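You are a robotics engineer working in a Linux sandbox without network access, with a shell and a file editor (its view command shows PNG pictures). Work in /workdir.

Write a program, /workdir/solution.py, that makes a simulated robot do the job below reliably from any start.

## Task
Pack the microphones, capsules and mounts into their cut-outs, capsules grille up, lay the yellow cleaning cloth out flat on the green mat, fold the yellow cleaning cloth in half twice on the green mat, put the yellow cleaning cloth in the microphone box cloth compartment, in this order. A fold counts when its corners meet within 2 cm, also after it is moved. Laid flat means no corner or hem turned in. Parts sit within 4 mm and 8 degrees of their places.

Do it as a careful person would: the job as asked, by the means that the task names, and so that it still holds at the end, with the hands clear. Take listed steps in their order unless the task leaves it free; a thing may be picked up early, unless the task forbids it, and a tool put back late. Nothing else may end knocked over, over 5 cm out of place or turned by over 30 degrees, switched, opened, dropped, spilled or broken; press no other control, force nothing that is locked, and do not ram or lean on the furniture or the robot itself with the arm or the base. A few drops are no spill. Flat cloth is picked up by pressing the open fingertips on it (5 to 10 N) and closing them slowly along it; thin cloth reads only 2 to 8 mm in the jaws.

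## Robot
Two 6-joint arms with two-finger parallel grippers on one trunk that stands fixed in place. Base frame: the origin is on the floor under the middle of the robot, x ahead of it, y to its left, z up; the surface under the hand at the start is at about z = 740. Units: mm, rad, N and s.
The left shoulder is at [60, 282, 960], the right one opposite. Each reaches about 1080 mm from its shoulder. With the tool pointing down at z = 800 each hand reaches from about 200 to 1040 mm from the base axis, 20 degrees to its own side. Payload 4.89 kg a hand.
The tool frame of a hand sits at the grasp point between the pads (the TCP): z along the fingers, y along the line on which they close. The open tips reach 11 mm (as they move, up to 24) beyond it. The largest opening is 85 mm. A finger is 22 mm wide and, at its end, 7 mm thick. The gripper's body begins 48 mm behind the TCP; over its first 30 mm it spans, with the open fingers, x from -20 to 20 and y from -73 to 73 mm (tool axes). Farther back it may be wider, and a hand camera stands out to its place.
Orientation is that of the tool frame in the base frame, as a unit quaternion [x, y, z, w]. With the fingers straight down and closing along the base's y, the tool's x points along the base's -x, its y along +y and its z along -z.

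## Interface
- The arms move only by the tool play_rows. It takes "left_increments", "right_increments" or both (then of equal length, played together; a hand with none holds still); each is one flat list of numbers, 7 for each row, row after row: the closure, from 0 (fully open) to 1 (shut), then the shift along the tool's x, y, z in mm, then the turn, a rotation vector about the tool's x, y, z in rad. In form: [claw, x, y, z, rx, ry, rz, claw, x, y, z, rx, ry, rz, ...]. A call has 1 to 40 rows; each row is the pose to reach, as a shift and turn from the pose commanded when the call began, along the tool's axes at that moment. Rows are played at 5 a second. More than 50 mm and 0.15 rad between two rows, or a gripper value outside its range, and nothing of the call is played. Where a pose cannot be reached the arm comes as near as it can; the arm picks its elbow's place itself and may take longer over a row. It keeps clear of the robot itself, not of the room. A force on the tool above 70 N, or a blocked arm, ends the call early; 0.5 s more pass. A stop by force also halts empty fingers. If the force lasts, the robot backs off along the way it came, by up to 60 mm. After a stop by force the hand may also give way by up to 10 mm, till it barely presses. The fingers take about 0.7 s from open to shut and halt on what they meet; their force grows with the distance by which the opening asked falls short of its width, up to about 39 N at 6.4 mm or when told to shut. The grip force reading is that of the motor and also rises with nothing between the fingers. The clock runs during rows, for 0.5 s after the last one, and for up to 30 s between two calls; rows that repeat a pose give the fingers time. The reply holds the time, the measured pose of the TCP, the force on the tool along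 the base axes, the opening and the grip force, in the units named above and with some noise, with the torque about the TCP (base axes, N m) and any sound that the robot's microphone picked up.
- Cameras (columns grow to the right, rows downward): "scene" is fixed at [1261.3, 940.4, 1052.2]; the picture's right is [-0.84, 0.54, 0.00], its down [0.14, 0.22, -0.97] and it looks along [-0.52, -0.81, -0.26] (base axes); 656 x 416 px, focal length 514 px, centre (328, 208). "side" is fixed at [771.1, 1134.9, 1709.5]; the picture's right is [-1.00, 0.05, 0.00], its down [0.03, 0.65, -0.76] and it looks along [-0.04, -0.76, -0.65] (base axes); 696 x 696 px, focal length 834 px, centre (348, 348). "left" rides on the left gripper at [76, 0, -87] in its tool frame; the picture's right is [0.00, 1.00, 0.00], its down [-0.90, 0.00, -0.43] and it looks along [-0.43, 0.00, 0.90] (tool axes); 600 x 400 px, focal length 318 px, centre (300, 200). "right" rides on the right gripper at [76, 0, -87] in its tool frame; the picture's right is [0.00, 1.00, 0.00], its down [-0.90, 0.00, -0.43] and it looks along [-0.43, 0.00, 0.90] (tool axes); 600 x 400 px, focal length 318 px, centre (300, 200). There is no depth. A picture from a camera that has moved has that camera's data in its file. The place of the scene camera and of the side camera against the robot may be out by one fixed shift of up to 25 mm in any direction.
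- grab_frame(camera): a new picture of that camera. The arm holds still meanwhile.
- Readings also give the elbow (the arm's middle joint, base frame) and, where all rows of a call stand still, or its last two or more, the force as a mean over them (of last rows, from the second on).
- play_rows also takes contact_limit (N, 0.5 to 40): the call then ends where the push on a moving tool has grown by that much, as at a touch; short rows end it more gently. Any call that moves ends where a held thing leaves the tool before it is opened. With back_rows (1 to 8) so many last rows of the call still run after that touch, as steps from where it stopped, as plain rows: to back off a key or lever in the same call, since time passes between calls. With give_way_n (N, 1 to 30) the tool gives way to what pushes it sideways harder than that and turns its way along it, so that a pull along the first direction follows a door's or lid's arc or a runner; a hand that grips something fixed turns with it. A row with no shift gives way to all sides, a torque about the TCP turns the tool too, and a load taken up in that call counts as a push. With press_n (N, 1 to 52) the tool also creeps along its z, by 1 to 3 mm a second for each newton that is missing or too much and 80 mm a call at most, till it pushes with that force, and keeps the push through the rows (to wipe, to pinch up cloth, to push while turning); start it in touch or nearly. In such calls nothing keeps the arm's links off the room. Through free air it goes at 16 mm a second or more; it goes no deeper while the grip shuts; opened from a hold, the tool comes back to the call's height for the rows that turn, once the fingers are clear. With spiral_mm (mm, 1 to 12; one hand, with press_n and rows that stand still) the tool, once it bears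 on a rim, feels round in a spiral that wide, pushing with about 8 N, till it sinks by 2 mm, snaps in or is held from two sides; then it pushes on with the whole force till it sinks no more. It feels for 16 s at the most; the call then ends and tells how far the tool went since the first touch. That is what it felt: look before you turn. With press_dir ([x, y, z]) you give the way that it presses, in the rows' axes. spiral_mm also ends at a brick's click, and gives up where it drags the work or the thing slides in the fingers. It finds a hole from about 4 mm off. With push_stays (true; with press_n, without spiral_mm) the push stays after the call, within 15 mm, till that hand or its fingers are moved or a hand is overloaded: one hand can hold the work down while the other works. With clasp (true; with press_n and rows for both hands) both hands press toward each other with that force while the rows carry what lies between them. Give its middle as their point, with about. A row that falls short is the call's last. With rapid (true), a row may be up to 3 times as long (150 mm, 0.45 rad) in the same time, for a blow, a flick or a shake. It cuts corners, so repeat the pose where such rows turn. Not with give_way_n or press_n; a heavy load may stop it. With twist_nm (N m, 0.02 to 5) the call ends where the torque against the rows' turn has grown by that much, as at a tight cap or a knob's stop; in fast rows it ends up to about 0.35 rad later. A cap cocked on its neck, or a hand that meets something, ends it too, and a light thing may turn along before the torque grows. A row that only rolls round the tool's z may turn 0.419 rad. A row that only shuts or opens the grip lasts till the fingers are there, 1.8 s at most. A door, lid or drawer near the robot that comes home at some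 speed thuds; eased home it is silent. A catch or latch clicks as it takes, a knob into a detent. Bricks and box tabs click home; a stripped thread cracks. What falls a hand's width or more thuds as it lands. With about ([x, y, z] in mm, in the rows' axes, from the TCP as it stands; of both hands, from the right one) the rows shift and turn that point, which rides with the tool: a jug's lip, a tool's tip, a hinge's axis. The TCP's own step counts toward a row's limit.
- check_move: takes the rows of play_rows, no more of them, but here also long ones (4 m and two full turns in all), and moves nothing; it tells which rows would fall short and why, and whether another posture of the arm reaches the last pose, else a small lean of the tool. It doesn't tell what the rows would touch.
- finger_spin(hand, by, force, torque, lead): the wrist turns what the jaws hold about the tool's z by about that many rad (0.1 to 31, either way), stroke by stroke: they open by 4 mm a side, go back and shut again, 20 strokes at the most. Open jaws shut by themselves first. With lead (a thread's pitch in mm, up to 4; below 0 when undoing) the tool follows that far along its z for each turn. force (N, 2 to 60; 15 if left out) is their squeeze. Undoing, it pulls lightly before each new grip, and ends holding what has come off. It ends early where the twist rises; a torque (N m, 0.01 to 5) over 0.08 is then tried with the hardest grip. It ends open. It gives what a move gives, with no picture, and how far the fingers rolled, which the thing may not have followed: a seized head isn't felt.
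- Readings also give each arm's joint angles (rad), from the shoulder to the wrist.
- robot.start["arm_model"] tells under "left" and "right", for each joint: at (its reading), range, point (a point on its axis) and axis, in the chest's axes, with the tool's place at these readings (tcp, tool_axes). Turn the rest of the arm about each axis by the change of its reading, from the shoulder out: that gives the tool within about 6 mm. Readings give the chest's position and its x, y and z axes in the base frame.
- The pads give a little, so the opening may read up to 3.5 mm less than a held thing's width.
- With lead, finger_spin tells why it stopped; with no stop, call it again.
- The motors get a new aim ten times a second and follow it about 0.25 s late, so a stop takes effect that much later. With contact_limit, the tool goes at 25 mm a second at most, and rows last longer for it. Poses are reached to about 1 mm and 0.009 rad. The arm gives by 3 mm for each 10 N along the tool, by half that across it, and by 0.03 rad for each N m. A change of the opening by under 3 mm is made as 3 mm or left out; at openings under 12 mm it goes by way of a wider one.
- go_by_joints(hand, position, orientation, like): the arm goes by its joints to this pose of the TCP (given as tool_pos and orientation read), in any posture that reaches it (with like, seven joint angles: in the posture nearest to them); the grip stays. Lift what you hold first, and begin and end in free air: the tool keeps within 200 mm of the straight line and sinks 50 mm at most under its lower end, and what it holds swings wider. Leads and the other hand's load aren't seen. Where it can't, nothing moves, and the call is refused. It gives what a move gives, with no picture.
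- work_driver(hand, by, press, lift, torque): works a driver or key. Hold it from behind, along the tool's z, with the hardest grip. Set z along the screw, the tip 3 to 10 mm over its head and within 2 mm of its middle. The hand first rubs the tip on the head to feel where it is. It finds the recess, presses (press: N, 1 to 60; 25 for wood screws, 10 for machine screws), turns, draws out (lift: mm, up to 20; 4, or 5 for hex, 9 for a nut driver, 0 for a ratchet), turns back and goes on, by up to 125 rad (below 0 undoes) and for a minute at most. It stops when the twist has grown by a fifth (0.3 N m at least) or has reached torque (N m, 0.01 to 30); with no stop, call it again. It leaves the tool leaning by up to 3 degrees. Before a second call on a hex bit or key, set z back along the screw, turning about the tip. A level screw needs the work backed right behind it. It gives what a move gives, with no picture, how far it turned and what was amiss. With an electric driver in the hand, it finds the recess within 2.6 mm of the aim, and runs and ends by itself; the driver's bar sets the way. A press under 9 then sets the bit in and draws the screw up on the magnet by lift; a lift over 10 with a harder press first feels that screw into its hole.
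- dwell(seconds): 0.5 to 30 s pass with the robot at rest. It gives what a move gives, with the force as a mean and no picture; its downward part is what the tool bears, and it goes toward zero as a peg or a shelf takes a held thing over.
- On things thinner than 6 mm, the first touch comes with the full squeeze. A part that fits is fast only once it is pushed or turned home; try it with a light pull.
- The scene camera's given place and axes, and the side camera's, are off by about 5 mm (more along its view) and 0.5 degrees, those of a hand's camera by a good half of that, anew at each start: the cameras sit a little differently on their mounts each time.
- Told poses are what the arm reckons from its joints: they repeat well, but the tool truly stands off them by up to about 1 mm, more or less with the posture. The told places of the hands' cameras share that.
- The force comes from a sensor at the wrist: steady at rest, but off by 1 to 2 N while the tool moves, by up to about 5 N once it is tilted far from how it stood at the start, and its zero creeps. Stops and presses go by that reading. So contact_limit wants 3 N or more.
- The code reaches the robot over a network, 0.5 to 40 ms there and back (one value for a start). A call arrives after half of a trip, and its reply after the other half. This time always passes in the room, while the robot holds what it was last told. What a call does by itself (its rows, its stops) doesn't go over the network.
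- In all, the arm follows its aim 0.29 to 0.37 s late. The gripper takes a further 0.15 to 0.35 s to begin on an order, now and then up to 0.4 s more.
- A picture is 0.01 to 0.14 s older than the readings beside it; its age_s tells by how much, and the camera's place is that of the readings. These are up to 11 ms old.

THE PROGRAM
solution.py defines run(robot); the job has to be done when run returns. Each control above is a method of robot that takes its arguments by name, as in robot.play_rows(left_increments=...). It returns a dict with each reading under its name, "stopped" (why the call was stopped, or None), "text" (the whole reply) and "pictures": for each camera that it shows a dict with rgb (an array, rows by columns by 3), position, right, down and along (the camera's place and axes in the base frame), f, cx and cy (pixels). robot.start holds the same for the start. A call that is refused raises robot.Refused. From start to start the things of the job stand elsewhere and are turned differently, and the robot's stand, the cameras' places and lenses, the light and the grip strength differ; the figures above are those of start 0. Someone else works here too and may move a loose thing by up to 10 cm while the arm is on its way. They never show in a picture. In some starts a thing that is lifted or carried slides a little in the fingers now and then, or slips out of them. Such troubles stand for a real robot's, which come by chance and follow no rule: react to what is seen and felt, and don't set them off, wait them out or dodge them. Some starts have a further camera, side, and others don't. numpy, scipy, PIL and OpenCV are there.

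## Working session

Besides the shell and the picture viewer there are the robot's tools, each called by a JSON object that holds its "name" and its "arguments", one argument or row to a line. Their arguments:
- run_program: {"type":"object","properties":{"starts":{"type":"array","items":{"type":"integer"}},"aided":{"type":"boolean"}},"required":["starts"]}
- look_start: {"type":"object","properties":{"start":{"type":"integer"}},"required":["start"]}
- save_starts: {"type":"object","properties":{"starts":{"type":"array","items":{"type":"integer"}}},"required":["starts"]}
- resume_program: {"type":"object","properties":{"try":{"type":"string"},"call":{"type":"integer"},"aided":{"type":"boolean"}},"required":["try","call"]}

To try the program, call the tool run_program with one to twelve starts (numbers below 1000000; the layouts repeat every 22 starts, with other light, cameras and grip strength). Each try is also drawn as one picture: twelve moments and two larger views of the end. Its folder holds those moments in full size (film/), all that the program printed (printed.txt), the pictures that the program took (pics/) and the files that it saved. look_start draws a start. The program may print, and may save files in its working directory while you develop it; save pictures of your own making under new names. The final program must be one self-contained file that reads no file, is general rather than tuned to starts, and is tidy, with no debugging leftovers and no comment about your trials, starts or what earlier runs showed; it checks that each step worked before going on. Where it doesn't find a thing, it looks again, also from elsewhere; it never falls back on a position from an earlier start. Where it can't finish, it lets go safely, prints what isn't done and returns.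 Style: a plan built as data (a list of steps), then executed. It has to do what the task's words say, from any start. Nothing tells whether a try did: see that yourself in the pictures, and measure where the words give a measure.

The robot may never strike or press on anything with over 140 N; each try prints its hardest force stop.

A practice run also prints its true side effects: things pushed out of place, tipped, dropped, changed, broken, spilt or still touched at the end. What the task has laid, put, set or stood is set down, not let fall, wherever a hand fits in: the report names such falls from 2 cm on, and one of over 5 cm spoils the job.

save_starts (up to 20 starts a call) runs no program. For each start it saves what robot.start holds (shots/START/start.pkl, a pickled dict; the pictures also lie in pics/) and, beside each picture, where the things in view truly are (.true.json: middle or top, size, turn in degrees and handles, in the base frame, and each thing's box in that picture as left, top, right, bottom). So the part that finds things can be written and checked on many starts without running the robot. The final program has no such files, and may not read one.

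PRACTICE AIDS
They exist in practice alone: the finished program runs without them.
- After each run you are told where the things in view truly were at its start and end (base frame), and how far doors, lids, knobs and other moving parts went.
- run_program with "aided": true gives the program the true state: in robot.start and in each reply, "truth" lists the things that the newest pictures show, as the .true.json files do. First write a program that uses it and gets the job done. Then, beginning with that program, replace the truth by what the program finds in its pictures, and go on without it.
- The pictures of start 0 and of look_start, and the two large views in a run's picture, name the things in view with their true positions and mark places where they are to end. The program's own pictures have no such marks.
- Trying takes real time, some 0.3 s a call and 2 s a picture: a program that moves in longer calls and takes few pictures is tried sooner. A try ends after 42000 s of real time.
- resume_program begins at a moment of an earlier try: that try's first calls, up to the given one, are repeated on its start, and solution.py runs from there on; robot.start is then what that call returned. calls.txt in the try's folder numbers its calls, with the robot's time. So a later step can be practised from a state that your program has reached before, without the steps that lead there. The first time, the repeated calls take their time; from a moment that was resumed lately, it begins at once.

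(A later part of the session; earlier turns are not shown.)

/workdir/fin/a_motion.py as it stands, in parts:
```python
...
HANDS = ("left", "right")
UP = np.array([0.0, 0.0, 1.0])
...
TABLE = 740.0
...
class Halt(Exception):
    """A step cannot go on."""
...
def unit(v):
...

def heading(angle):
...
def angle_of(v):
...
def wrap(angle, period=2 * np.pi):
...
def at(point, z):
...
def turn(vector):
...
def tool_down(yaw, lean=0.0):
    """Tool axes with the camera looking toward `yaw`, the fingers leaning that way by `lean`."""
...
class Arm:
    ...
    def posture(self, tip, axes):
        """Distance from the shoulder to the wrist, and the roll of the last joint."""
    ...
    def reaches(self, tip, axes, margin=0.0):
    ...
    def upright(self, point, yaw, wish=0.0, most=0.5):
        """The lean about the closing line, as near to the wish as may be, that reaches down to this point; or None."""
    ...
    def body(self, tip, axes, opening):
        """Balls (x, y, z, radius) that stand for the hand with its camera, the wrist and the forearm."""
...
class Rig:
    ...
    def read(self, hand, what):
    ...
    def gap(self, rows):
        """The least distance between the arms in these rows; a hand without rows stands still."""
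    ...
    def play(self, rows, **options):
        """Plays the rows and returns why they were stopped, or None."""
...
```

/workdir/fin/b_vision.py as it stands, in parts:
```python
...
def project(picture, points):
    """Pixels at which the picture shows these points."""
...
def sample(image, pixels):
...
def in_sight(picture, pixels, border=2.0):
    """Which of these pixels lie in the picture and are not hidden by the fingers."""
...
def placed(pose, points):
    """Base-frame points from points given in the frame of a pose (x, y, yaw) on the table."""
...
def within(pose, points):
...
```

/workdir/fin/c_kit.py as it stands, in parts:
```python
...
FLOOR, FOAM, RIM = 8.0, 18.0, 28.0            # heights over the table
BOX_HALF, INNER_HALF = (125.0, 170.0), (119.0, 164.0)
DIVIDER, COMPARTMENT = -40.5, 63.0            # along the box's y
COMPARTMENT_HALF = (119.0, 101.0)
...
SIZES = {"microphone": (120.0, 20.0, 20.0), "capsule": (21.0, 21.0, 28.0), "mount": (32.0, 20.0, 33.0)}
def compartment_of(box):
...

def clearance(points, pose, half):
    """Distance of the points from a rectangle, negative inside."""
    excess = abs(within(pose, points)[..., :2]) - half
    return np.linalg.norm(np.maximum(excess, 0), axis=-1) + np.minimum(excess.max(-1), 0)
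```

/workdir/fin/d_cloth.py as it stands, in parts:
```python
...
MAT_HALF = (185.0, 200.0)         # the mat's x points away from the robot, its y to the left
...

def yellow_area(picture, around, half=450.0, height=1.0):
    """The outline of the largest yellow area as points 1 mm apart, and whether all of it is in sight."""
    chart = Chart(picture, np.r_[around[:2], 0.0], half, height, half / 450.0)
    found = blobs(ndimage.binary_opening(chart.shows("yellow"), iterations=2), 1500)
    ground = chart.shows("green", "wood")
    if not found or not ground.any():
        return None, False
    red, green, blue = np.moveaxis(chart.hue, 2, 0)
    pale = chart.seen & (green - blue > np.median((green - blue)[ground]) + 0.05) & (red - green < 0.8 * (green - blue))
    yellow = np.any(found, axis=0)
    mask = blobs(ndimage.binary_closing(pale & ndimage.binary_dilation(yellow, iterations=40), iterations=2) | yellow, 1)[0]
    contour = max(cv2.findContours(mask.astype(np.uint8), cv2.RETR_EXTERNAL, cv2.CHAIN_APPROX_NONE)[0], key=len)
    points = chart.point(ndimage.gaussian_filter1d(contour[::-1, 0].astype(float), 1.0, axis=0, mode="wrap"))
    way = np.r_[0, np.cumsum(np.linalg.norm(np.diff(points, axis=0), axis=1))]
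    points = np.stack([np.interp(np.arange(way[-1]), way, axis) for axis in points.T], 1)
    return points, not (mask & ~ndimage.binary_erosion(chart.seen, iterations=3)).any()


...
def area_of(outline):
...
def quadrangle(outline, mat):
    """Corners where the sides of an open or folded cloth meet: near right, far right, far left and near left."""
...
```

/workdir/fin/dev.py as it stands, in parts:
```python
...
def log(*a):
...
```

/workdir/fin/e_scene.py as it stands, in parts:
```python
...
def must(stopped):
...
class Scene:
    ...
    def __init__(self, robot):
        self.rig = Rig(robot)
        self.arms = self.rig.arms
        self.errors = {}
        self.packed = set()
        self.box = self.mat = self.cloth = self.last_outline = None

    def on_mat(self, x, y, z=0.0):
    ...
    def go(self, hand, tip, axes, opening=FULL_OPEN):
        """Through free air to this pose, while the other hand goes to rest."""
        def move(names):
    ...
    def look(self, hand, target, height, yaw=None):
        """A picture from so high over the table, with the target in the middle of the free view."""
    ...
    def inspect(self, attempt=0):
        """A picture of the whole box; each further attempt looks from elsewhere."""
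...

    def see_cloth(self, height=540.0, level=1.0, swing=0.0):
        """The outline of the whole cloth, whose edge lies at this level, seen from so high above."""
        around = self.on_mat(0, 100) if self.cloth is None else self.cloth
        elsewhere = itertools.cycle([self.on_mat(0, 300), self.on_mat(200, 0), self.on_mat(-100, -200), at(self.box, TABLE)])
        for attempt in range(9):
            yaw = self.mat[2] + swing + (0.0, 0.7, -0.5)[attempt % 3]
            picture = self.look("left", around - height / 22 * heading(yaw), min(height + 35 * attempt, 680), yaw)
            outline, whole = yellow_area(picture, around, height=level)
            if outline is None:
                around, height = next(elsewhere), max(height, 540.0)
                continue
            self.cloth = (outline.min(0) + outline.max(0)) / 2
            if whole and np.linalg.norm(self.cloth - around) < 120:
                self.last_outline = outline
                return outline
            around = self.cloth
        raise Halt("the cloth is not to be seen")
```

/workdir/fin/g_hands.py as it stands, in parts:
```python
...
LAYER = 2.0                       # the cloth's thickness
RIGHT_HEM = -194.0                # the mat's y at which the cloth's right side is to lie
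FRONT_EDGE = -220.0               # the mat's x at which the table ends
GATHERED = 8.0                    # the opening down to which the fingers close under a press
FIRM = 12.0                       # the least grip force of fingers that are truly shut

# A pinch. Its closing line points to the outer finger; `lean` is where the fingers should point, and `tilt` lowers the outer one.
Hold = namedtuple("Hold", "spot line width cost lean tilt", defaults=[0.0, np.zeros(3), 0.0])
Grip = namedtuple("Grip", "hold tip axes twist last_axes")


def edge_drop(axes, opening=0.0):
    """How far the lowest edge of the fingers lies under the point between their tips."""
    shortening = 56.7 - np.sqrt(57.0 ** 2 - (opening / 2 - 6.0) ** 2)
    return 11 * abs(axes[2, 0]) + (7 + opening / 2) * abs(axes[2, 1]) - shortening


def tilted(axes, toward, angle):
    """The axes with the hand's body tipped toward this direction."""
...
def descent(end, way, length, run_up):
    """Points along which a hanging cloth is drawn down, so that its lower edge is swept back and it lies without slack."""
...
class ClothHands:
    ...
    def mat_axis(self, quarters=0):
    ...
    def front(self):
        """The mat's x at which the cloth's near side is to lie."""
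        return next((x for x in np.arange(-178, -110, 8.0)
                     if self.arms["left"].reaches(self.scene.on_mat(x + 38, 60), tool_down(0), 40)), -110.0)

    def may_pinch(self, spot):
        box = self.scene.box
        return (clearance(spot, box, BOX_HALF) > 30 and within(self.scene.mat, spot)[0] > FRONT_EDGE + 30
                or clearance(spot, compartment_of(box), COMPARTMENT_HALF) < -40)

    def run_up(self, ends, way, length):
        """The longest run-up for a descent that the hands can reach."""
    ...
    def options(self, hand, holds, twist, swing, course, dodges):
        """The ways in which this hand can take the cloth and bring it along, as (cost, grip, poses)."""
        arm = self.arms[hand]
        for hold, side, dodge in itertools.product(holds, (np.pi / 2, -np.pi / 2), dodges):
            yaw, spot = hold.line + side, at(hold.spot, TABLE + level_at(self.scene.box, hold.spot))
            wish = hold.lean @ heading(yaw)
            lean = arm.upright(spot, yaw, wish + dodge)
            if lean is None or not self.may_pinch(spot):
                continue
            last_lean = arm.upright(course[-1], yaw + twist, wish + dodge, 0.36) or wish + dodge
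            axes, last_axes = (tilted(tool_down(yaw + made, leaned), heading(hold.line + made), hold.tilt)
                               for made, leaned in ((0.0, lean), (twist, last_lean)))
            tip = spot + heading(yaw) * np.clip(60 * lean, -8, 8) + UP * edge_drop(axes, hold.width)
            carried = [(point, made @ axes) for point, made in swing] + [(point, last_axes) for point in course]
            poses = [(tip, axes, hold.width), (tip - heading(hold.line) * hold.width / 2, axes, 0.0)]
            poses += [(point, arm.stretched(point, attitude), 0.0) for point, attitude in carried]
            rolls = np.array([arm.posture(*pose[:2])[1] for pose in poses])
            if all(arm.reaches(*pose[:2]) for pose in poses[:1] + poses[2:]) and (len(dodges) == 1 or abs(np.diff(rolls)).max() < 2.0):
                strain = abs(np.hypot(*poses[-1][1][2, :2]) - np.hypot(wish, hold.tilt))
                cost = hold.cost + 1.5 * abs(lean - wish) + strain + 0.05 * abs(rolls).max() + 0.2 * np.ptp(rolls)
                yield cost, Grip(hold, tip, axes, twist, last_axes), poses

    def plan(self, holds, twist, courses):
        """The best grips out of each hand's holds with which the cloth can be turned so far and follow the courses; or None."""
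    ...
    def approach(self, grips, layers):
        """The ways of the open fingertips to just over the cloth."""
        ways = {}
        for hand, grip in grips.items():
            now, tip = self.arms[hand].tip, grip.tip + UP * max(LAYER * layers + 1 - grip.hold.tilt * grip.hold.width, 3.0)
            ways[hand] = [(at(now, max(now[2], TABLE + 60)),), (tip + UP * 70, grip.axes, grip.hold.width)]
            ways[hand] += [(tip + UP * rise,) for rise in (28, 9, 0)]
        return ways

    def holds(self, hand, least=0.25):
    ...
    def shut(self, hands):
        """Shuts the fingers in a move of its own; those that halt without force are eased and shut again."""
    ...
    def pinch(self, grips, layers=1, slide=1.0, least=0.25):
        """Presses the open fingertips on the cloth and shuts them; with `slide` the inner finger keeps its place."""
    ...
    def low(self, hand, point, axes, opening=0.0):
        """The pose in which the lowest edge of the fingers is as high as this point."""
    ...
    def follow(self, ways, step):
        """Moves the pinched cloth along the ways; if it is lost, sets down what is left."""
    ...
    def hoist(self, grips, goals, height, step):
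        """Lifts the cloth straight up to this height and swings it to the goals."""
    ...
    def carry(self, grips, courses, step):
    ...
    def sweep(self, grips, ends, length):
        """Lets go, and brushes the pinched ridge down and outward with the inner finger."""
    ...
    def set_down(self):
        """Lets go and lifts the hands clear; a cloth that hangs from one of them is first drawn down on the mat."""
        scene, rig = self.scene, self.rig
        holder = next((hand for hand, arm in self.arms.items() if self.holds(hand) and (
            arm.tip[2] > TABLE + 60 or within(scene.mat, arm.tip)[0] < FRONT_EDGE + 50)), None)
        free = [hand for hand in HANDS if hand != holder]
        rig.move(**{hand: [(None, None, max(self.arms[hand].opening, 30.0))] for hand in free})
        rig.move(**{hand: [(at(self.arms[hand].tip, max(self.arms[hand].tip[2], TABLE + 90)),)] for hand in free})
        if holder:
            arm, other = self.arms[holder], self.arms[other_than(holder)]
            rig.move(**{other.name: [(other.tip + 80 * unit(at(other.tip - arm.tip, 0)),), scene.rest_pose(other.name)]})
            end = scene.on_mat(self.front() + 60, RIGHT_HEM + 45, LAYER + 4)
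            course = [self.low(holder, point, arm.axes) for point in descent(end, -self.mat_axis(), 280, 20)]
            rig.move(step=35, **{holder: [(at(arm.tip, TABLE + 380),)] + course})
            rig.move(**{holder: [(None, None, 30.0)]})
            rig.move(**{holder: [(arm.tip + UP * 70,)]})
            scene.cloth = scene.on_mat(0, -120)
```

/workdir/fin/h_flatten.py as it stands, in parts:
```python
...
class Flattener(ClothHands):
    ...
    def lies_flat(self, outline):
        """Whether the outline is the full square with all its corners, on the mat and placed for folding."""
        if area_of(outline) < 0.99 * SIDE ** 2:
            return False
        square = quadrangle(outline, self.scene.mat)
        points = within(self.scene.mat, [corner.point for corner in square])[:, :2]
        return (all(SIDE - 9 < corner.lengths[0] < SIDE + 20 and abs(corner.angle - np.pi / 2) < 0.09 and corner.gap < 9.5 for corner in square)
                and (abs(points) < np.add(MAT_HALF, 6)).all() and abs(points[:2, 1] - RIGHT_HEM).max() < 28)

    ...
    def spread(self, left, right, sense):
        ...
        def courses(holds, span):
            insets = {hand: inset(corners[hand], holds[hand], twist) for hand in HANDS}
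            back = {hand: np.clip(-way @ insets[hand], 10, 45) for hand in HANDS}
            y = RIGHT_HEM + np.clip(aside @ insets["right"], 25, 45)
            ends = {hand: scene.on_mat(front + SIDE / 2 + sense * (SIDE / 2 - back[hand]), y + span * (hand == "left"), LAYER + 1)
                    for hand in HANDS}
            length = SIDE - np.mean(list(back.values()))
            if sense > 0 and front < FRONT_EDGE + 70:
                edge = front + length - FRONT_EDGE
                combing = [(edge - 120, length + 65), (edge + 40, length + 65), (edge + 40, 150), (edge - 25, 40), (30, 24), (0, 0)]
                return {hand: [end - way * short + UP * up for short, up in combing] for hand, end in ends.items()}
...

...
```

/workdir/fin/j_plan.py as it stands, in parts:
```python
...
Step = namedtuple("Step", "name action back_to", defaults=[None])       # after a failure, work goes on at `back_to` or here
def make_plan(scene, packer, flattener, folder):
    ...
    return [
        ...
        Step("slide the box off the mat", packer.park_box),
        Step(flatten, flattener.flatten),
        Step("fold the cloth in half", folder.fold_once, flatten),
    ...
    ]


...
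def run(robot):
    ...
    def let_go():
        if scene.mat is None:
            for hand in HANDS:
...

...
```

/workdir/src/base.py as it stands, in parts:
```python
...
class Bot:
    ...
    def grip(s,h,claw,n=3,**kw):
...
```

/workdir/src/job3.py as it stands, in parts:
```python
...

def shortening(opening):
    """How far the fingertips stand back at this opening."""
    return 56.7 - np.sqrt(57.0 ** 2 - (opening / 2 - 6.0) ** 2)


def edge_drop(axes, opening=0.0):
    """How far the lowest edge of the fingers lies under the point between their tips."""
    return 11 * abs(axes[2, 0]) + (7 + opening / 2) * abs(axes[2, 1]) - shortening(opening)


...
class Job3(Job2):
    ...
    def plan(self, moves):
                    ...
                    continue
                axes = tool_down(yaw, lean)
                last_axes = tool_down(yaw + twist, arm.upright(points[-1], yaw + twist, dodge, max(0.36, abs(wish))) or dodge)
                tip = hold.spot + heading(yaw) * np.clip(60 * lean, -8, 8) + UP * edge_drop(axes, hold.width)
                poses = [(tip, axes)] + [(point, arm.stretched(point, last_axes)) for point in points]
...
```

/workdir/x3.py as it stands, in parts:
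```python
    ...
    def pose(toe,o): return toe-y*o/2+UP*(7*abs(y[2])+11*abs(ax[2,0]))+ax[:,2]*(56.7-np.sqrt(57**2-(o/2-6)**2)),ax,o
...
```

```bash
cd /workdir; mkdir -p old; cp -r fin old/fin_ctx11; cat > fin/i_fold.py <<'E'


# ---------------------------------------------------------------- folding and stowing

RIDGE, TWO_LAYERS, FOUR_LAYERS = 1.2, 1.2, 2.15       # the least openings of fingers that hold these
HALF = 148.5                      # the width of the halved cloth, with its rounded crease
CREASE = -189.0                   # the mat's y at which the first crease is to lie
SCOOP = -0.85                     # the hands' tilt at the table's edge

# A point of the fingertips' course. The hand's body is tipped by `tilt` toward `line`, the direction of the closing line.
Station = namedtuple("Station", "point line tilt opening", defaults=[0.0])


def length_of(corners):
    near_right, far_right, far_left, near_left = corners
    return np.linalg.norm(far_right + far_left - near_right - near_left) / 2


def on_toe(toe, axes, opening):
    """The pose of a tilted hand in which the pad of its lower finger ends at this point."""
    return toe + axes[:, 1] * np.sign(axes[2, 1]) * opening / 2 + axes[:, 2] * shortening(opening), axes, opening


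class Folder(ClothHands):
    """Folds the cloth and stows it.

    A pinch from above takes the top layer alone. So it serves for the first fold only;
    after that the cloth is slid a little over the table's edge and taken there by its faces.
    """

    def measured(self, length, width, height):
        """The folded cloth's corners, near right first, once it is seen to have this size along and across the mat."""
        square = self.folded_outline(height, length > width + 50)
        excess = np.array([corner.lengths[0] for corner in square]) - [length, width, length, width]
        log("MEASURED", excess, [round(corner.gap, 1) for corner in square])
        if excess.max() > 9 or excess.min() < -12 or max(corner.gap for corner in square) > 12:
            raise Halt("the cloth's sides and corners do not meet as they should")
        return np.array([corner.point for corner in square])

    def folded_outline(self, height, oblong):
        return quadrangle(self.scene.see_cloth(height, 3.0 if oblong else 5.0, np.pi / 2 * oblong), self.scene.mat)

    def fold_once(self):
        """Pinches up the middle line, so that both halves hang down together, and draws them down on their side."""
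        scene, way = self.scene, self.mat_axis(-1)
        corners = [corner.point for corner in quadrangle(scene.last_outline, scene.mat)]
        right, left = (corners[0] + corners[1]) / 2, (corners[2] + corners[3]) / 2
        middle = scene.on_mat(max(self.front() + 140, -20), CREASE + 15, 2 * LAYER + 0.7)
        along, length = unit(left - right), length_of(corners) / 2 - 20
        line = angle_of(along) + np.pi / 2
        twist, inward = wrap(angle_of(way) - line), {"left": -along, "right": along}
        spots = {"left": left - along * 17, "right": right + along * 17}

        def courses(tips):
            ends = {hand: middle + turn(UP * twist) @ at(tip - (left + right) / 2 - 1.5 * inward[hand], 0) for hand, tip in tips.items()}
            return {hand: descent(end, way, length, self.run_up(ends, way, length)) for hand, end in ends.items()}

        grips = self.plan({hand: [Hold(spot, line, 40.0)] for hand, spot in spots.items()}, twist, courses(spots))
        if grips is None:
            raise Halt("the hands can't reach the line of the fold")
        ways = courses({hand: grip.tip for hand, grip in grips.items()})
        tops = {hand: course[0] + UP * 15 for hand, course in ways.items()}
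        if not (self.pinch(grips, 1, 0.0, RIDGE) and self.hoist(grips, tops, tops["left"][2] - TABLE, 28.0) and self.carry(grips, ways, 25.0)):
            raise Halt("the hands lost the cloth")
        self.sweep(grips, {hand: course[-1] for hand, course in ways.items()}, 36.0)
        scene.cloth = middle - 60 * way

    def poses_along(self, courses):
        """For each hand the poses at its stations, all with one lean, which is as small as its reach allows; or None."""
        options = {hand: [] for hand in courses}
        for (hand, course), side, lean in itertools.product(courses.items(), (1, -1), np.arange(-0.6, 0.71, 0.05)):
            arm = self.arms[hand]
            poses = [(point, tilted(tool_down(line + side * np.pi / 2, side * lean), heading(line), tilt), opening)
                     for point, line, tilt, opening in course]
            rolls = np.array([arm.posture(*pose[:2])[1] for pose in poses])
            if all(arm.reaches(*pose[:2], 3.0) for pose in poses) and abs(np.diff(rolls)).max() < 2.0:
                if room_at_box(self.scene.box, np.concatenate([arm.body(*pose) for pose in poses])) > 0:
                    options[hand].append((lean ** 2 + 0.01 * abs(rolls).max(), poses))
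        for choice in sorted(itertools.product(*options.values()), key=lambda choice: sum(cost for cost, _ in choice)):
            poses = {hand: option[1] for hand, option in zip(options, choice)}
            if self.rig.gap(poses) > 4:
                log("POSES", [round(cost ** 0.5, 2) for cost, _ in choice])
                return poses
        return None

    def slide_to_edge(self, corners, overhang, height):
        """Presses the open fingertips on the folded cloth and slides it till its near side juts so far over the table's edge.

        Returns its corners as they then lie.
        """
        scene, rig, ahead = self.scene, self.rig, self.mat_axis()
        length, width = length_of(corners), np.linalg.norm(corners[2] - corners[1])
        goal = scene.on_mat(scene.edge - overhang + length, CREASE + width / 2)
        for attempt in range(5):
            near_right, far_right, far_left, near_left = corners
            far, axis = (far_right + far_left) / 2, unit(far_right + far_left - near_right - near_left)
            twist = wrap(scene.mat[2] - angle_of(axis))
            log("SLIDE", (within(scene.mat, far) - within(scene.mat, goal))[:2], round(np.degrees(twist), 1))
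            if (abs(within(scene.mat, far) - within(scene.mat, goal))[:2] < [4 + attempt, 6 + attempt]).all() and abs(twist) < 0.05:
                return corners
            offsets = {hand: corner - far - axis * (length - overhang - 42) + np.cross(UP, axis) * inset
                       for hand, corner, inset in (("left", far_left, -20), ("right", far_right, 20))}
            shifts = {hand: goal + turn(UP * twist) @ offset - far - offset for hand, offset in offsets.items()}
            poses = self.poses_along({hand: [Station(far + offset + share * shifts[hand] + UP * rise, scene.mat[2], 0.0, 40.0)
                                             for share, rise in ((0, 80), (0, 12), (1, 12))] for hand, offset in offsets.items()})
            if poses is None:
                raise Halt("the hands can't reach the folded cloth")
            must(rig.move(**{hand: [self.raised(hand), over] + [self.low(hand, spot + UP * rise, axes, 40.0) for rise in (10, 0, -2)]
                             for hand, (over, (spot, axes, _), _) in poses.items()}))
            shares = [0] * 4 + list(np.linspace(0, 1, 3 + int(max(map(np.linalg.norm, shifts.values())) / 14))) + [1, 1]
            rig.play({hand: [(arm.tip + share * shifts[hand], arm.axes, 40.0) for share in shares] for hand, arm in self.arms.items()}, press_n=5)
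            rig.move(step=15, **{hand: [(arm.tip + UP * 10,), (arm.tip + UP * 70,)] for hand, arm in self.arms.items()})
            scene.cloth = goal - ahead * length / 2
            corners = np.array([corner.point for corner in self.folded_outline(height, length > width + 50)])
            if abs(np.linalg.norm(corners[2] - corners[1]) - width) > 12 or not -overhang < length_of(corners) - length < 10:
                break
        raise Halt("the cloth does not slide to the table's edge as it is")

    def raised(self, hand):
        tip = self.arms[hand].tip
        return (at(tip, max(tip[2], TABLE + 100)),)

    def scoop(self, y):
        """The stations at which a hand comes down before the table's edge, reaches under the jutting cloth and holds it."""
        scene = self.scene
        return [Station(scene.on_mat(scene.edge + x, y, z), scene.mat[2], SCOOP, opening)
                for x, z, opening in ((-28, 85, 60.0), (-28, -6, 60.0), (13, -6, 60.0), (-6, 4, 0.0))]

    def take_at_edge(self, poses, least):
        """Raises the jutting cloth on the lower fingers and shuts the upper ones on it; lets go again unless both hold all its layers."""
        rig, ahead = self.rig, self.mat_axis()

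        def ways(*steps):
            return {hand: [on_toe(own[3][0] + ahead * (x - 11 * abs(own[3][1][:, 0] @ ahead)) + UP * z, own[3][1], opening)
                           for x, z, opening in steps] for hand, own in poses.items()}

        must(rig.move(**{hand: [self.raised(hand)] + way for hand, way in ways((-40, 60, 60.0), (-40, -32, 60.0)).items()}))
        if not (rig.move(step=12, hold=1, **ways((0, -32, 60.0))) or rig.move(step=8, **ways(*[(0, 0, opening) for opening in (40, 30, 20, 13, GATHERED)]))):
            self.shut(HANDS)
            log("EDGE", [(rig.read(hand, "opening"), rig.read(hand, "grip_force")) for hand in HANDS])
            if all(self.holds(hand, least) for hand in HANDS):
                return True
        rig.move(step=12, **ways((0, 0, 36.0), (-4, -25, 60.0), (-40, -32, 60.0), (-40, 60, 60.0)))
        return False

    def lay_down(self, poses, way, opening):
        """Brings the held end along the poses to where it is to lie, opens the upper fingers and draws the hands off it."""
        if not self.follow(poses, 23.0):
            raise Halt("the hands lost the cloth")
        ways = {}
        for hand, arm in self.arms.items():
            tip = on_toe(arm.tip + UP, arm.axes, opening)[0]
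            ways[hand] = [(tip, None, opening)] + [(tip + way * out + UP * rise,) for out, rise in ((20, 4), (30, 22), (30, 60))]
        self.rig.move(step=10, **ways)

    def fold_again(self):
        """Takes the halved cloth by its near end and brings that over to its far end."""
        scene = self.scene
        corners = self.measured(2 * HALF, HALF, 360.0)
        lengths = {"left": np.linalg.norm(corners[2] - corners[3]), "right": np.linalg.norm(corners[1] - corners[0])}
        for overhang in (25.0, 31.0, 28.0):
            corners = self.slide_to_edge(corners, overhang, 360.0)
            near_right, far_right, far_left, near_left = within(scene.mat, corners)
            sides = {"left": (near_left[1] - 12, far_left - [0, 12, 0]), "right": (near_right[1] + 12, far_right + [0, 12, 0])}
            poses = next(filter(None, (self.poses_along({hand: self.flip(*side, lengths[hand], tilt) for hand, side in sides.items()})
                                       for tilt in (0.5, 0.42, 0.35, 0.2))), None)
            if poses is None:
                raise Halt("the hands can't reach under the cloth")
            if self.take_at_edge(poses, TWO_LAYERS):
                self.lay_down({hand: own[4:-2] + [self.low(hand, at(own[-2][0], TABLE + 5.5), own[-2][1])] for hand, own in poses.items()},
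                              self.mat_axis(), 16.0)
                scene.cloth = (corners[1] + corners[2]) / 2 - self.mat_axis() * HALF / 2
                return
            corners = np.array([corner.point for corner in self.folded_outline(360.0, True)])
        raise Halt("the hands do not get both layers")

    def flip(self, y, far, length, tilt):
        """The stations that bring the near end of a side of this length, taken at this y, to its far end; the last is for letting go."""
        scene, start = self.scene, self.scene.edge - 5.5
        end = 2 * far[0] - length - start - 3
        hinge, radius = (start + end) / 2 + 6, (end - start) / 2 - 8
        arc = [(hinge - radius * np.cos(angle), radius * np.sin(angle), angle / np.pi, leaning)
               for angle, leaning in ((0.39, -0.6), (1.03, -0.3), (1.57, 0.0), (2.1, tilt / 2), (2.65, tilt))]
        return self.scoop(y) + [Station(scene.on_mat(x, y + share * (far[1] - y), z), scene.mat[2], leaning)
                                for x, z, share, leaning in arc + [(end, 14, 1.0, tilt), (end + 24, 36, 1.0, tilt)]]

    def stow(self):
        """Takes the folded cloth by its second crease, lets it hang and draws it into the compartment."""
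        scene = self.scene
        corners = self.measured(HALF, HALF, 300.0)
        for overhang in (32.0, 37.0, 28.0):
            corners = self.slide_to_edge(corners, overhang, 300.0)
            scene.inspect()
            ways = [heading(scene.box[2] + quarter * np.pi / 2) for quarter in range(4)]
            costs = [abs(wrap(angle_of(way) - scene.mat[2] - np.pi - 0.7)) + more for way, more in zip(ways, (0.0, 0.9, 0.0, 0.6))]
            plans = ((ways[index], self.poses_along(self.into_box(within(scene.mat, corners), ways[index], tilt)))
                     for tilts in ((0.6, 0.45), (0.3,)) for index in np.argsort(costs) for tilt in tilts)
            way, poses = next((plan for plan in plans if plan[1]), (None, None))
            if poses is None:
                raise Halt("the hands can't bring the cloth to the box")
            log("STOW", round(np.degrees(wrap(angle_of(way) - scene.mat[2] - np.pi))), round(np.degrees(angle_of(way) - scene.box[2])) % 360, round(poses["left"][-1][1][2, 1], 2))
            if self.take_at_edge(poses, FOUR_LAYERS):
                scene.cloth = at(compartment_of(scene.box), TABLE)
                self.lay_down({hand: own[4:-1] for hand, own in poses.items()}, way, 36.0)
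                return self.check_stowed()
            corners = np.array([corner.point for corner in self.folded_outline(300.0, False)])
        raise Halt("the hands do not get all layers")

    def into_box(self, corners, way, tilt):
        """For each hand the stations from the table's edge into the compartment, leading this way; the last is for letting go."""
        scene, ahead = self.scene, self.scene.mat[2]
        length, twist = corners[1:3, 0].mean() - scene.edge + 3, wrap(angle_of(way) - ahead - np.pi)
        y, half = (corners[3, 1] + corners[0, 1]) / 2, (corners[3, 1] - corners[0, 1]) / 2 - 12
        end = placed(scene.box, [0, COMPARTMENT + 6, FLOOR + 14]) + way * (length - HALF / 2 - 4)
        above, *down = descent(end, way, length, 85)
        swing = np.linspace(scene.on_mat(scene.edge + 100, y, length + 25), above + UP * 25, 5)
        middle = [Station(scene.on_mat(scene.edge + 20, y, 50), ahead, -0.6)]
        middle += [Station(point, ahead + share * twist, 0.0) for point, share in zip(swing, np.linspace(0, 1, 5))]
        middle += [Station(point, ahead + twist, -share * tilt) for point, share in zip(down, (0.5, 1.0, 0.9))]
        middle += [Station(end + way * 14 + UP * 14, ahead + twist, -0.9 * tilt, 36.0)]
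        return {hand: self.scoop(y + side * half) + [station._replace(point=station.point + side * half * heading(station.line + np.pi / 2))
                                                     for station in middle] for hand, side in zip(HANDS, (1, -1))}

    def check_stowed(self):
        """Looks whether the cloth lies within the compartment and is still as small as it was folded."""
        for attempt in range(3):
            picture = self.scene.inspect(attempt)
            compartment = compartment_of(self.scene.box)
            outline, whole = yellow_area(picture, compartment, height=FLOOR + 6)
            if outline is not None and whole:
                size = cv2.minAreaRect(np.float32(outline[:, :2]))[1]
                log("STOWED", np.array(size), round(clearance(outline, compartment, COMPARTMENT_HALF).max(), 1), round(area_of(outline) / HALF ** 2, 2))
                if clearance(outline, compartment, COMPARTMENT_HALF).max() < 4 and HALF - 25 < min(size) and max(size) < HALF + 13:
                    return
        raise Halt("the cloth does not lie folded in its compartment")
E
python3 - <<'E'
import re
def sub(f,a,b,n=1):
    s=open(f).read(); assert s.count(a)>=1,(f,a); s=s.replace(a,b) if n==0 else s.replace(a,b,n); open(f,'w').write(s)
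g='fin/g_hands.py'
sub(g,'''RIGHT_HEM = -194.0                # the mat's y at which the cloth's right side is to lie
FRONT_EDGE = -220.0               # the mat's x at which the table ends
''','''RIGHT_HEM = -180.0                # the mat's y at which the cloth's right side is to lie
''')
sub(g,'''# A pinch. Its closing line points to the outer finger; `lean` is where the fingers should point, and `tilt` lowers the outer one.
Hold = namedtuple("Hold", "spot line width cost lean tilt", defaults=[0.0, np.zeros(3), 0.0])
''','''Hold = namedtuple("Hold", "spot line width cost", defaults=[0.0])       # a pinch; its closing line points to the outer finger
''')
sub(g,'''def edge_drop(axes, opening=0.0):
    """How far the lowest edge of the fingers lies under the point between their tips."""
    shortening = 56.7 - np.sqrt(57.0 ** 2 - (opening / 2 - 6.0) ** 2)
    return 11 * abs(axes[2, 0]) + (7 + opening / 2) * abs(axes[2, 1]) - shortening
''','''def shortening(opening):
    """By how much the open fingers are shorter than the shut ones."""
    return 56.7 - np.sqrt(57.0 ** 2 - (opening / 2 - 6.0) ** 2)


def edge_drop(axes, opening=0.0):
    """How far the lowest edge of the fingers lies under the point between their tips."""
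    return 11 * abs(axes[2, 0]) + (7 + opening / 2) * abs(axes[2, 1]) - shortening(opening)
''')
sub(g,'np.arange(-178, -110, 8.0)','np.arange(-166, -110, 8.0)')
sub(g,'within(self.scene.mat, spot)[0] > FRONT_EDGE + 30','within(self.scene.mat, spot)[0] > self.scene.edge + 24')
sub(g,'within(scene.mat, arm.tip)[0] < FRONT_EDGE + 50','within(scene.mat, arm.tip)[0] < scene.edge + 44')
sub(g,'''            wish = hold.lean @ heading(yaw)
            lean = arm.upright(spot, yaw, wish + dodge)
''','''            lean = arm.upright(spot, yaw, dodge)
''')
sub(g,'''            last_lean = arm.upright(course[-1], yaw + twist, wish + dodge, 0.36) or wish + dodge
            axes, last_axes = (tilted(tool_down(yaw + made, leaned), heading(hold.line + made), hold.tilt)
                               for made, leaned in ((0.0, lean), (twist, last_lean)))
''','''            axes = tool_down(yaw, lean)
            last_axes = tool_down(yaw + twist, arm.upright(course[-1], yaw + twist, dodge, 0.36) or dodge)
''')
sub(g,'''                strain = abs(np.hypot(*poses[-1][1][2, :2]) - np.hypot(wish, hold.tilt))
                cost = hold.cost + 1.5 * abs(lean - wish) + strain + 0.05 * abs(rolls).max() + 0.2 * np.ptp(rolls)
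''','''                cost = hold.cost + 1.5 * abs(lean) + np.hypot(*poses[-1][1][2, :2]) + 0.05 * abs(rolls).max() + 0.2 * np.ptp(rolls)
''')
sub(g,'grip.tip + UP * max(LAYER * layers + 1 - grip.hold.tilt * grip.hold.width, 3.0)','grip.tip + UP * (LAYER * layers + 1)')
h='fin/h_flatten.py'
sub(h,'''            if sense > 0 and front < FRONT_EDGE + 70:
                edge = front + length - FRONT_EDGE
''','''            if sense > 0 and front < scene.edge + 64:
                edge = front + length - scene.edge + 6
''')
sub(h,'(abs(points) < np.add(MAT_HALF, 6)).all() and abs(points[:2, 1] - RIGHT_HEM).max() < 28)','(abs(points) < np.add(MAT_HALF, 8)).all() and points[:2, 1].mean() < RIGHT_HEM + 25)')
sub('fin/c_kit.py','''def clearance(points, pose, half):
    """Distance of the points from a rectangle, negative inside."""
    excess = abs(within(pose, points)[..., :2]) - half
    return np.linalg.norm(np.maximum(excess, 0), axis=-1) + np.minimum(excess.max(-1), 0)
''','''def clearance(points, pose, half):
    """Distance of the points from a rectangle, negative inside."""
    excess = abs(within(pose, points)[..., :2]) - half
    return np.linalg.norm(np.maximum(excess, 0), axis=-1) + np.minimum(excess.max(-1), 0)


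def room_at_box(box, balls):
    """The least gap between these balls (x, y, z, radius) and the box's walls or its packed half."""
    points, foam = balls[:, :3], np.r_[placed(box, [0, -103, 0])[:2], box[2]]
    solids = [(abs(clearance(points, box, np.add(INNER_HALF, 3))) - 3, RIM), (clearance(points, foam, (119, 65)), FLOOR + SIZES["mount"][2])]
    return min((np.hypot(np.maximum(aside, 0), np.maximum(points[:, 2] - TABLE - top, 0)) - balls[:, 3]).min() for aside, top in solids)
''')
sub('fin/d_cloth.py','''def yellow_area(''','''def find_front_edge(picture, mat):
    """The mat's x at which the table ends before it, or None."""
    x, y = np.meshgrid(-MAT_HALF[0] - 5 - np.arange(150.0), np.arange(-MAT_HALF[1], MAT_HALF[1], 3.0))
    pixels = project(picture, placed(mat, np.dstack([x, y, 0 * x])))
    rgb = sample(picture["rgb"].astype(np.float32), pixels)
    rows = (in_sight(picture, pixels) & (rgb[..., 1] - rgb[..., 2] < 0.19 * rgb.sum(2)))[:, :60].all(1)
    if rows.sum() < 15:
        return None
    profile = np.median(rgb[rows], axis=0)
    change = np.linalg.norm(profile[4:] - profile[:-4], axis=1)
    first = np.argmax(change > 0.5 * change.max())
    return x[0, 2 + first + change[first:first + 6].argmax()] if change.max() > 30 else None


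def yellow_area(''')
e='fin/e_scene.py'
sub(e,'self.box = self.mat = self.cloth = self.last_outline = None','self.box = self.mat = self.edge = self.cloth = self.last_outline = None')
sub(e,'''    def see_cloth(''','''    def locate_edge(self):
        for y, quarter in ((-50, 1), (60, 1), (-100, -1), (0, 2)):
            self.edge = find_front_edge(self.look("left", self.on_mat(-60, y), 360, self.mat[2] + quarter * np.pi / 2), self.mat)
            log("edge", self.edge)
            if self.edge is not None:
                return
        raise Halt("the table's edge is not to be seen")

    def see_cloth(''')
j='fin/j_plan.py'
sub(j,'''        Step(flatten, flattener.flatten),''','''        Step("find the table's edge", scene.locate_edge),
        Step(flatten, flattener.flatten),''')
sub(j,'if scene.mat is None:','if scene.edge is None:')
E
cat fake2.py; cat fake.py; cat t7.py | head -30; cat lay.py
```

```text
"""Dry run: kinematic robot, painted world (table, mat, box taken from truth, polygon cloth)."""
import sys,os,runpy,pickle,numpy as np,cv2,dv
from fake import Fake,Rot
from lay import layout
from t7 import matpose
class Fake2(Fake):
    def __init__(s,n):
        s.start=pickle.load(open(f'/workdir/shots/{n}/start.pkl','rb')); L=layout(n); s.T=[t for v in L.values() for t in v]; s.start['truth']=s.T; s.cur=dict(s.start); s.t=0
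        s.mat=matpose(L); b=L['microphone box'][0]; s.box=np.r_[b['centre'][:2],np.radians(b['yaw'])]
        s.poly=np.array([(10,232),(-40,300),(-120,440),(-170,380),(-120,266)],float)
    def grab_frame(s,camera):
        p=dict(s.start['pictures'].get(camera,s.start['pictures']['scene']))
        if camera in('left','right'):
            A=Rot.from_quat(s.cur[camera+'_orientation']).as_matrix()
            p.update(position=s.cur[camera+'_tool_pos']+A@[76,0,-87],right=A[:,1],down=A@dv.unit([-.9,0,-.43]),along=A@dv.unit([-.43,0,.9]))
            w=dv.on_level(p,np.dstack(np.meshgrid(np.arange(600),np.arange(400))),740.); q=dv.within(s.mat,w); x,y=q[...,0],q[...,1]
            im=np.zeros((400,600,3),np.uint8); im[:]=(90,30,30); im[(x>-220)&(x<610)&(y>-655)]=(200,160,115)
            im[(abs(x)<185)&(abs(y)<200)]=(70,115,85); im[(x>90)&(x<300)&(y>-625)&(y<-505)]=(150,20,20)
            im[dv.clearance(w,s.box,dv.BOX_HALF)<0]=(40,50,90)
            M=np.zeros((1200,1200),np.uint8); cv2.fillPoly(M,[(s.poly+600).round().astype(np.int32)],255)
            im[dv.sample(M,q[...,:2]+600)>127]=(225,180,60); p['rgb']=im
        return {'pictures':{camera:p},'truth':s.T,'stopped':None}
def square(x0,y0,a=295,b=295): return np.array([(x0,y0),(x0+a,y0),(x0+a,y0+b),(x0,y0+b)],float)
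if __name__=='__main__':
  for n in sys.argv[1:]:
    f=Fake2(int(n)); os.makedirs('/tmp/f',exist_ok=True); os.chdir('/tmp/f'); os.environ['W']='4'
    src=open('/workdir/solution.py').read(); G={}; exec(compile(src,'/workdir/solution.py','exec'),G)
    J=G['Job2']
    def lb(j): j.box=f.box.copy()
    def cal(j,h): j.errors[h]=np.zeros(6)
    def insp(j,a=0): f.box=j.box; return j.look('left',j.box,340)
    J.locate_box=lb; J.calibrate=cal; J.inspect=insp; J.track_box=lambda j,p:True
    see=J.see_cloth; k=[0]; x0=-110 if n=='15' else -183
    polys=[f.poly,np.array([(x0+150,-205),(x0+260,-60),(x0+200,190),(x0+60,30)],float),square(x0+5,-180,270,280),square(x0,-192,292,292)]
    def see2(j):
        if k[0]<4: f.poly=polys[k[0]]
        k[0]+=1; return see(j)
    J.see_cloth=see2; to=J.turn_over
    def to2(j,g,goals,layers,low=True):
        f.poly=square(x0,-192,146,292) if layers==1 else square(x0,-46 if low else -201,146,146); return to(j,g,goals,layers,low)
    J.turn_over=to2; J.holds=lambda j,h,l=1:j.arms[h].opening==0
    pr=f.play_rows
    def pr2(**kw):
        if kw.get('contact_limit')==3: kw['left_increments']=kw['left_increments'][:21]; return dict(pr(**kw),stopped='touch')
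        return dict(pr(**kw),stopped=None)
    f.play_rows=pr2
    G['run'](f); print(n,'ok',round(f.t)); os.system('grep -E "^(parking|Trace|  File|[A-Za-z]*Error|Halt|fold|no |PINCH|CARRY|SEEN)" /tmp/f/log.txt | sed "s/PINCH 0//;s/([0-9.]*, /(/g;s/left/L/;s/right/R/" | tr -d "\'" | tr "\n" " "; echo'); os.chdir('/workdir')
"""Offline dry run with a kinematic fake robot whose pictures are warped from a real one: catches crashes and row limit violations."""
import sys,pickle,numpy as np,json,glob,os,runpy,cv2
from scipy.spatial.transform import Rotation as Rot
from lay import layout
import dv
class Refused(Exception): pass
class Fake:
    Refused=Refused
    def __init__(s,n,src,z):
        s.start=pickle.load(open(f'/workdir/shots/{n}/start.pkl','rb')); s.T=[t for v in layout(n).values() for t in v]; s.start['truth']=s.T; s.cur=dict(s.start); s.t=0; s.src=dv.load(src); s.z=z
    def play_rows(s,**kw):
        r=dict(s.cur); r['pictures']={}
        for h in('left','right'):
            if h+'_increments' not in kw: continue
            a=np.array(kw[h+'_increments']).reshape(-1,7); assert len(a)<=40
            p=np.array(r[h+'_tool_pos']); R=Rot.from_quat(r[h+'_orientation'])
            z=np.vstack([np.zeros(7),a])
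            assert np.linalg.norm(np.diff(z[:,1:4],axis=0),axis=1).max()<=50*(3 if kw.get('rapid') else 1),'step'
            q=Rot.from_rotvec(z[:,4:]); assert (q[:-1].inv()*q[1:]).magnitude().max()<=.15,'turn'
            r[h+'_tool_pos']=(p+R.apply(a[-1,1:4])).round(2).tolist(); r[h+'_orientation']=list((R*q[-1]).as_quat()); r[h+'_opening']=round(max(float(os.environ.get('W',16.5)),85*(1-a[-1,0])),1)
        s.t+=len(a)/5+.5; r['time']=round(s.t,1); s.cur=r; return r
    def grab_frame(s,camera):
        p=dict(s.start['pictures'][camera])
        if camera in('left','right'):
            A=Rot.from_quat(s.cur[camera+'_orientation']).as_matrix()
            p.update(position=s.cur[camera+'_tool_pos']+A@[76,0,-87],right=A[:,1],down=A@dv.unit([-.9,0,-.43]),along=A@dv.unit([-.43,0,.9]))
            p['rgb']=dv.sample(s.src['rgb'],dv.project(s.src,dv.on_level(p,np.dstack(np.meshgrid(np.arange(600),np.arange(400))),s.z)))
        return {'pictures':{camera:p},'truth':s.T,'stopped':None}
if __name__=='__main__':
    f=Fake(int(sys.argv[1]),sys.argv[2],float(sys.argv[3])); os.makedirs('/tmp/f',exist_ok=True)
    os.chdir('/tmp/f'); runpy.run_path('/workdir/solution.py')['run'](f); print('ok',f.t)
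from dv import *
from lay import layout
def matpose(L):
    m=L['green mat'][0]; return np.r_[m['top'][:2],np.radians(m['yaw']+90)]
if __name__=='__main__':
  g=np.dstack(np.meshgrid(np.arange(-500,900,10.),np.arange(-900,500,10.),[0.])).reshape(-1,3) if 0 else np.array([(x,y,0) for x in np.arange(-400,800,10.) for y in np.arange(-800,300,10.)])
  for s in range(22):
    L=layout(s); mat=matpose(L); b=L['microphone box'][0]
    bp=np.r_[within(mat,b['centre'])[:2],np.radians(b['yaw'])-mat[2]]
    leads=np.array([within(mat,t.get('centre',t.get('top')))[:2] for k in L if 'jack' in k for t in L[k]])
    x,y=g[:,0],g[:,1]
    obst=g[((x>90)&(x<300)&(y>-625)&(y<-505))|(x>605)]
    off=g[(x<-220)|(y<-655)]
    zone=g[((x<135)&(y>-220))|((x<-20)&(y>-240))]
    res=[]
    for rots in ([0],np.radians([0,-10,10,-20,20,-30,30,-45,45])):
        c=sorted([(np.hypot(dx,dy)+200*abs(r),dx,dy,r) for dx in range(-300,450,15) for dy in range(-330,200,15) for r in rots])
        for cost,dx,dy,r in c:
            p=bp+[dx,dy,r]
            cs=placed(p,[(i*125,j*170,0) for i in(-1,0,1) for j in(-1,-.5,0,.5,1)])
            if ((cs[:,0]<135)&(cs[:,1]>-220)).any() or (cs[:,0]<-250).any() or (cs[:,1]<-685).any(): continue
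            if clearance(zone,p,BOX_HALF).min()<0: continue
            if all(clearance(obst,bp+np.array([dx,dy,r])*k,BOX_HALF).min()>12 for k in (1,.66,.33)): res.append((dx,dy,round(np.degrees(r)))); break
        else: res.append(None)
    print(s,bp[:2].round(),round(np.degrees(wrap(bp[2]))),res,leads.min(0).round(),leads.max(0).round())
import json,glob,pickle
import numpy as np
def layout(s):
    th={}
    for f in glob.glob(f'/workdir/shots/{s}/pics/*.true.json'):
        for t in json.load(open(f))['things']: th.setdefault(t['name'],{})[tuple(t.get('centre',t.get('top')))]=t
    return {k:list(v.values()) for k,v in th.items()}
```

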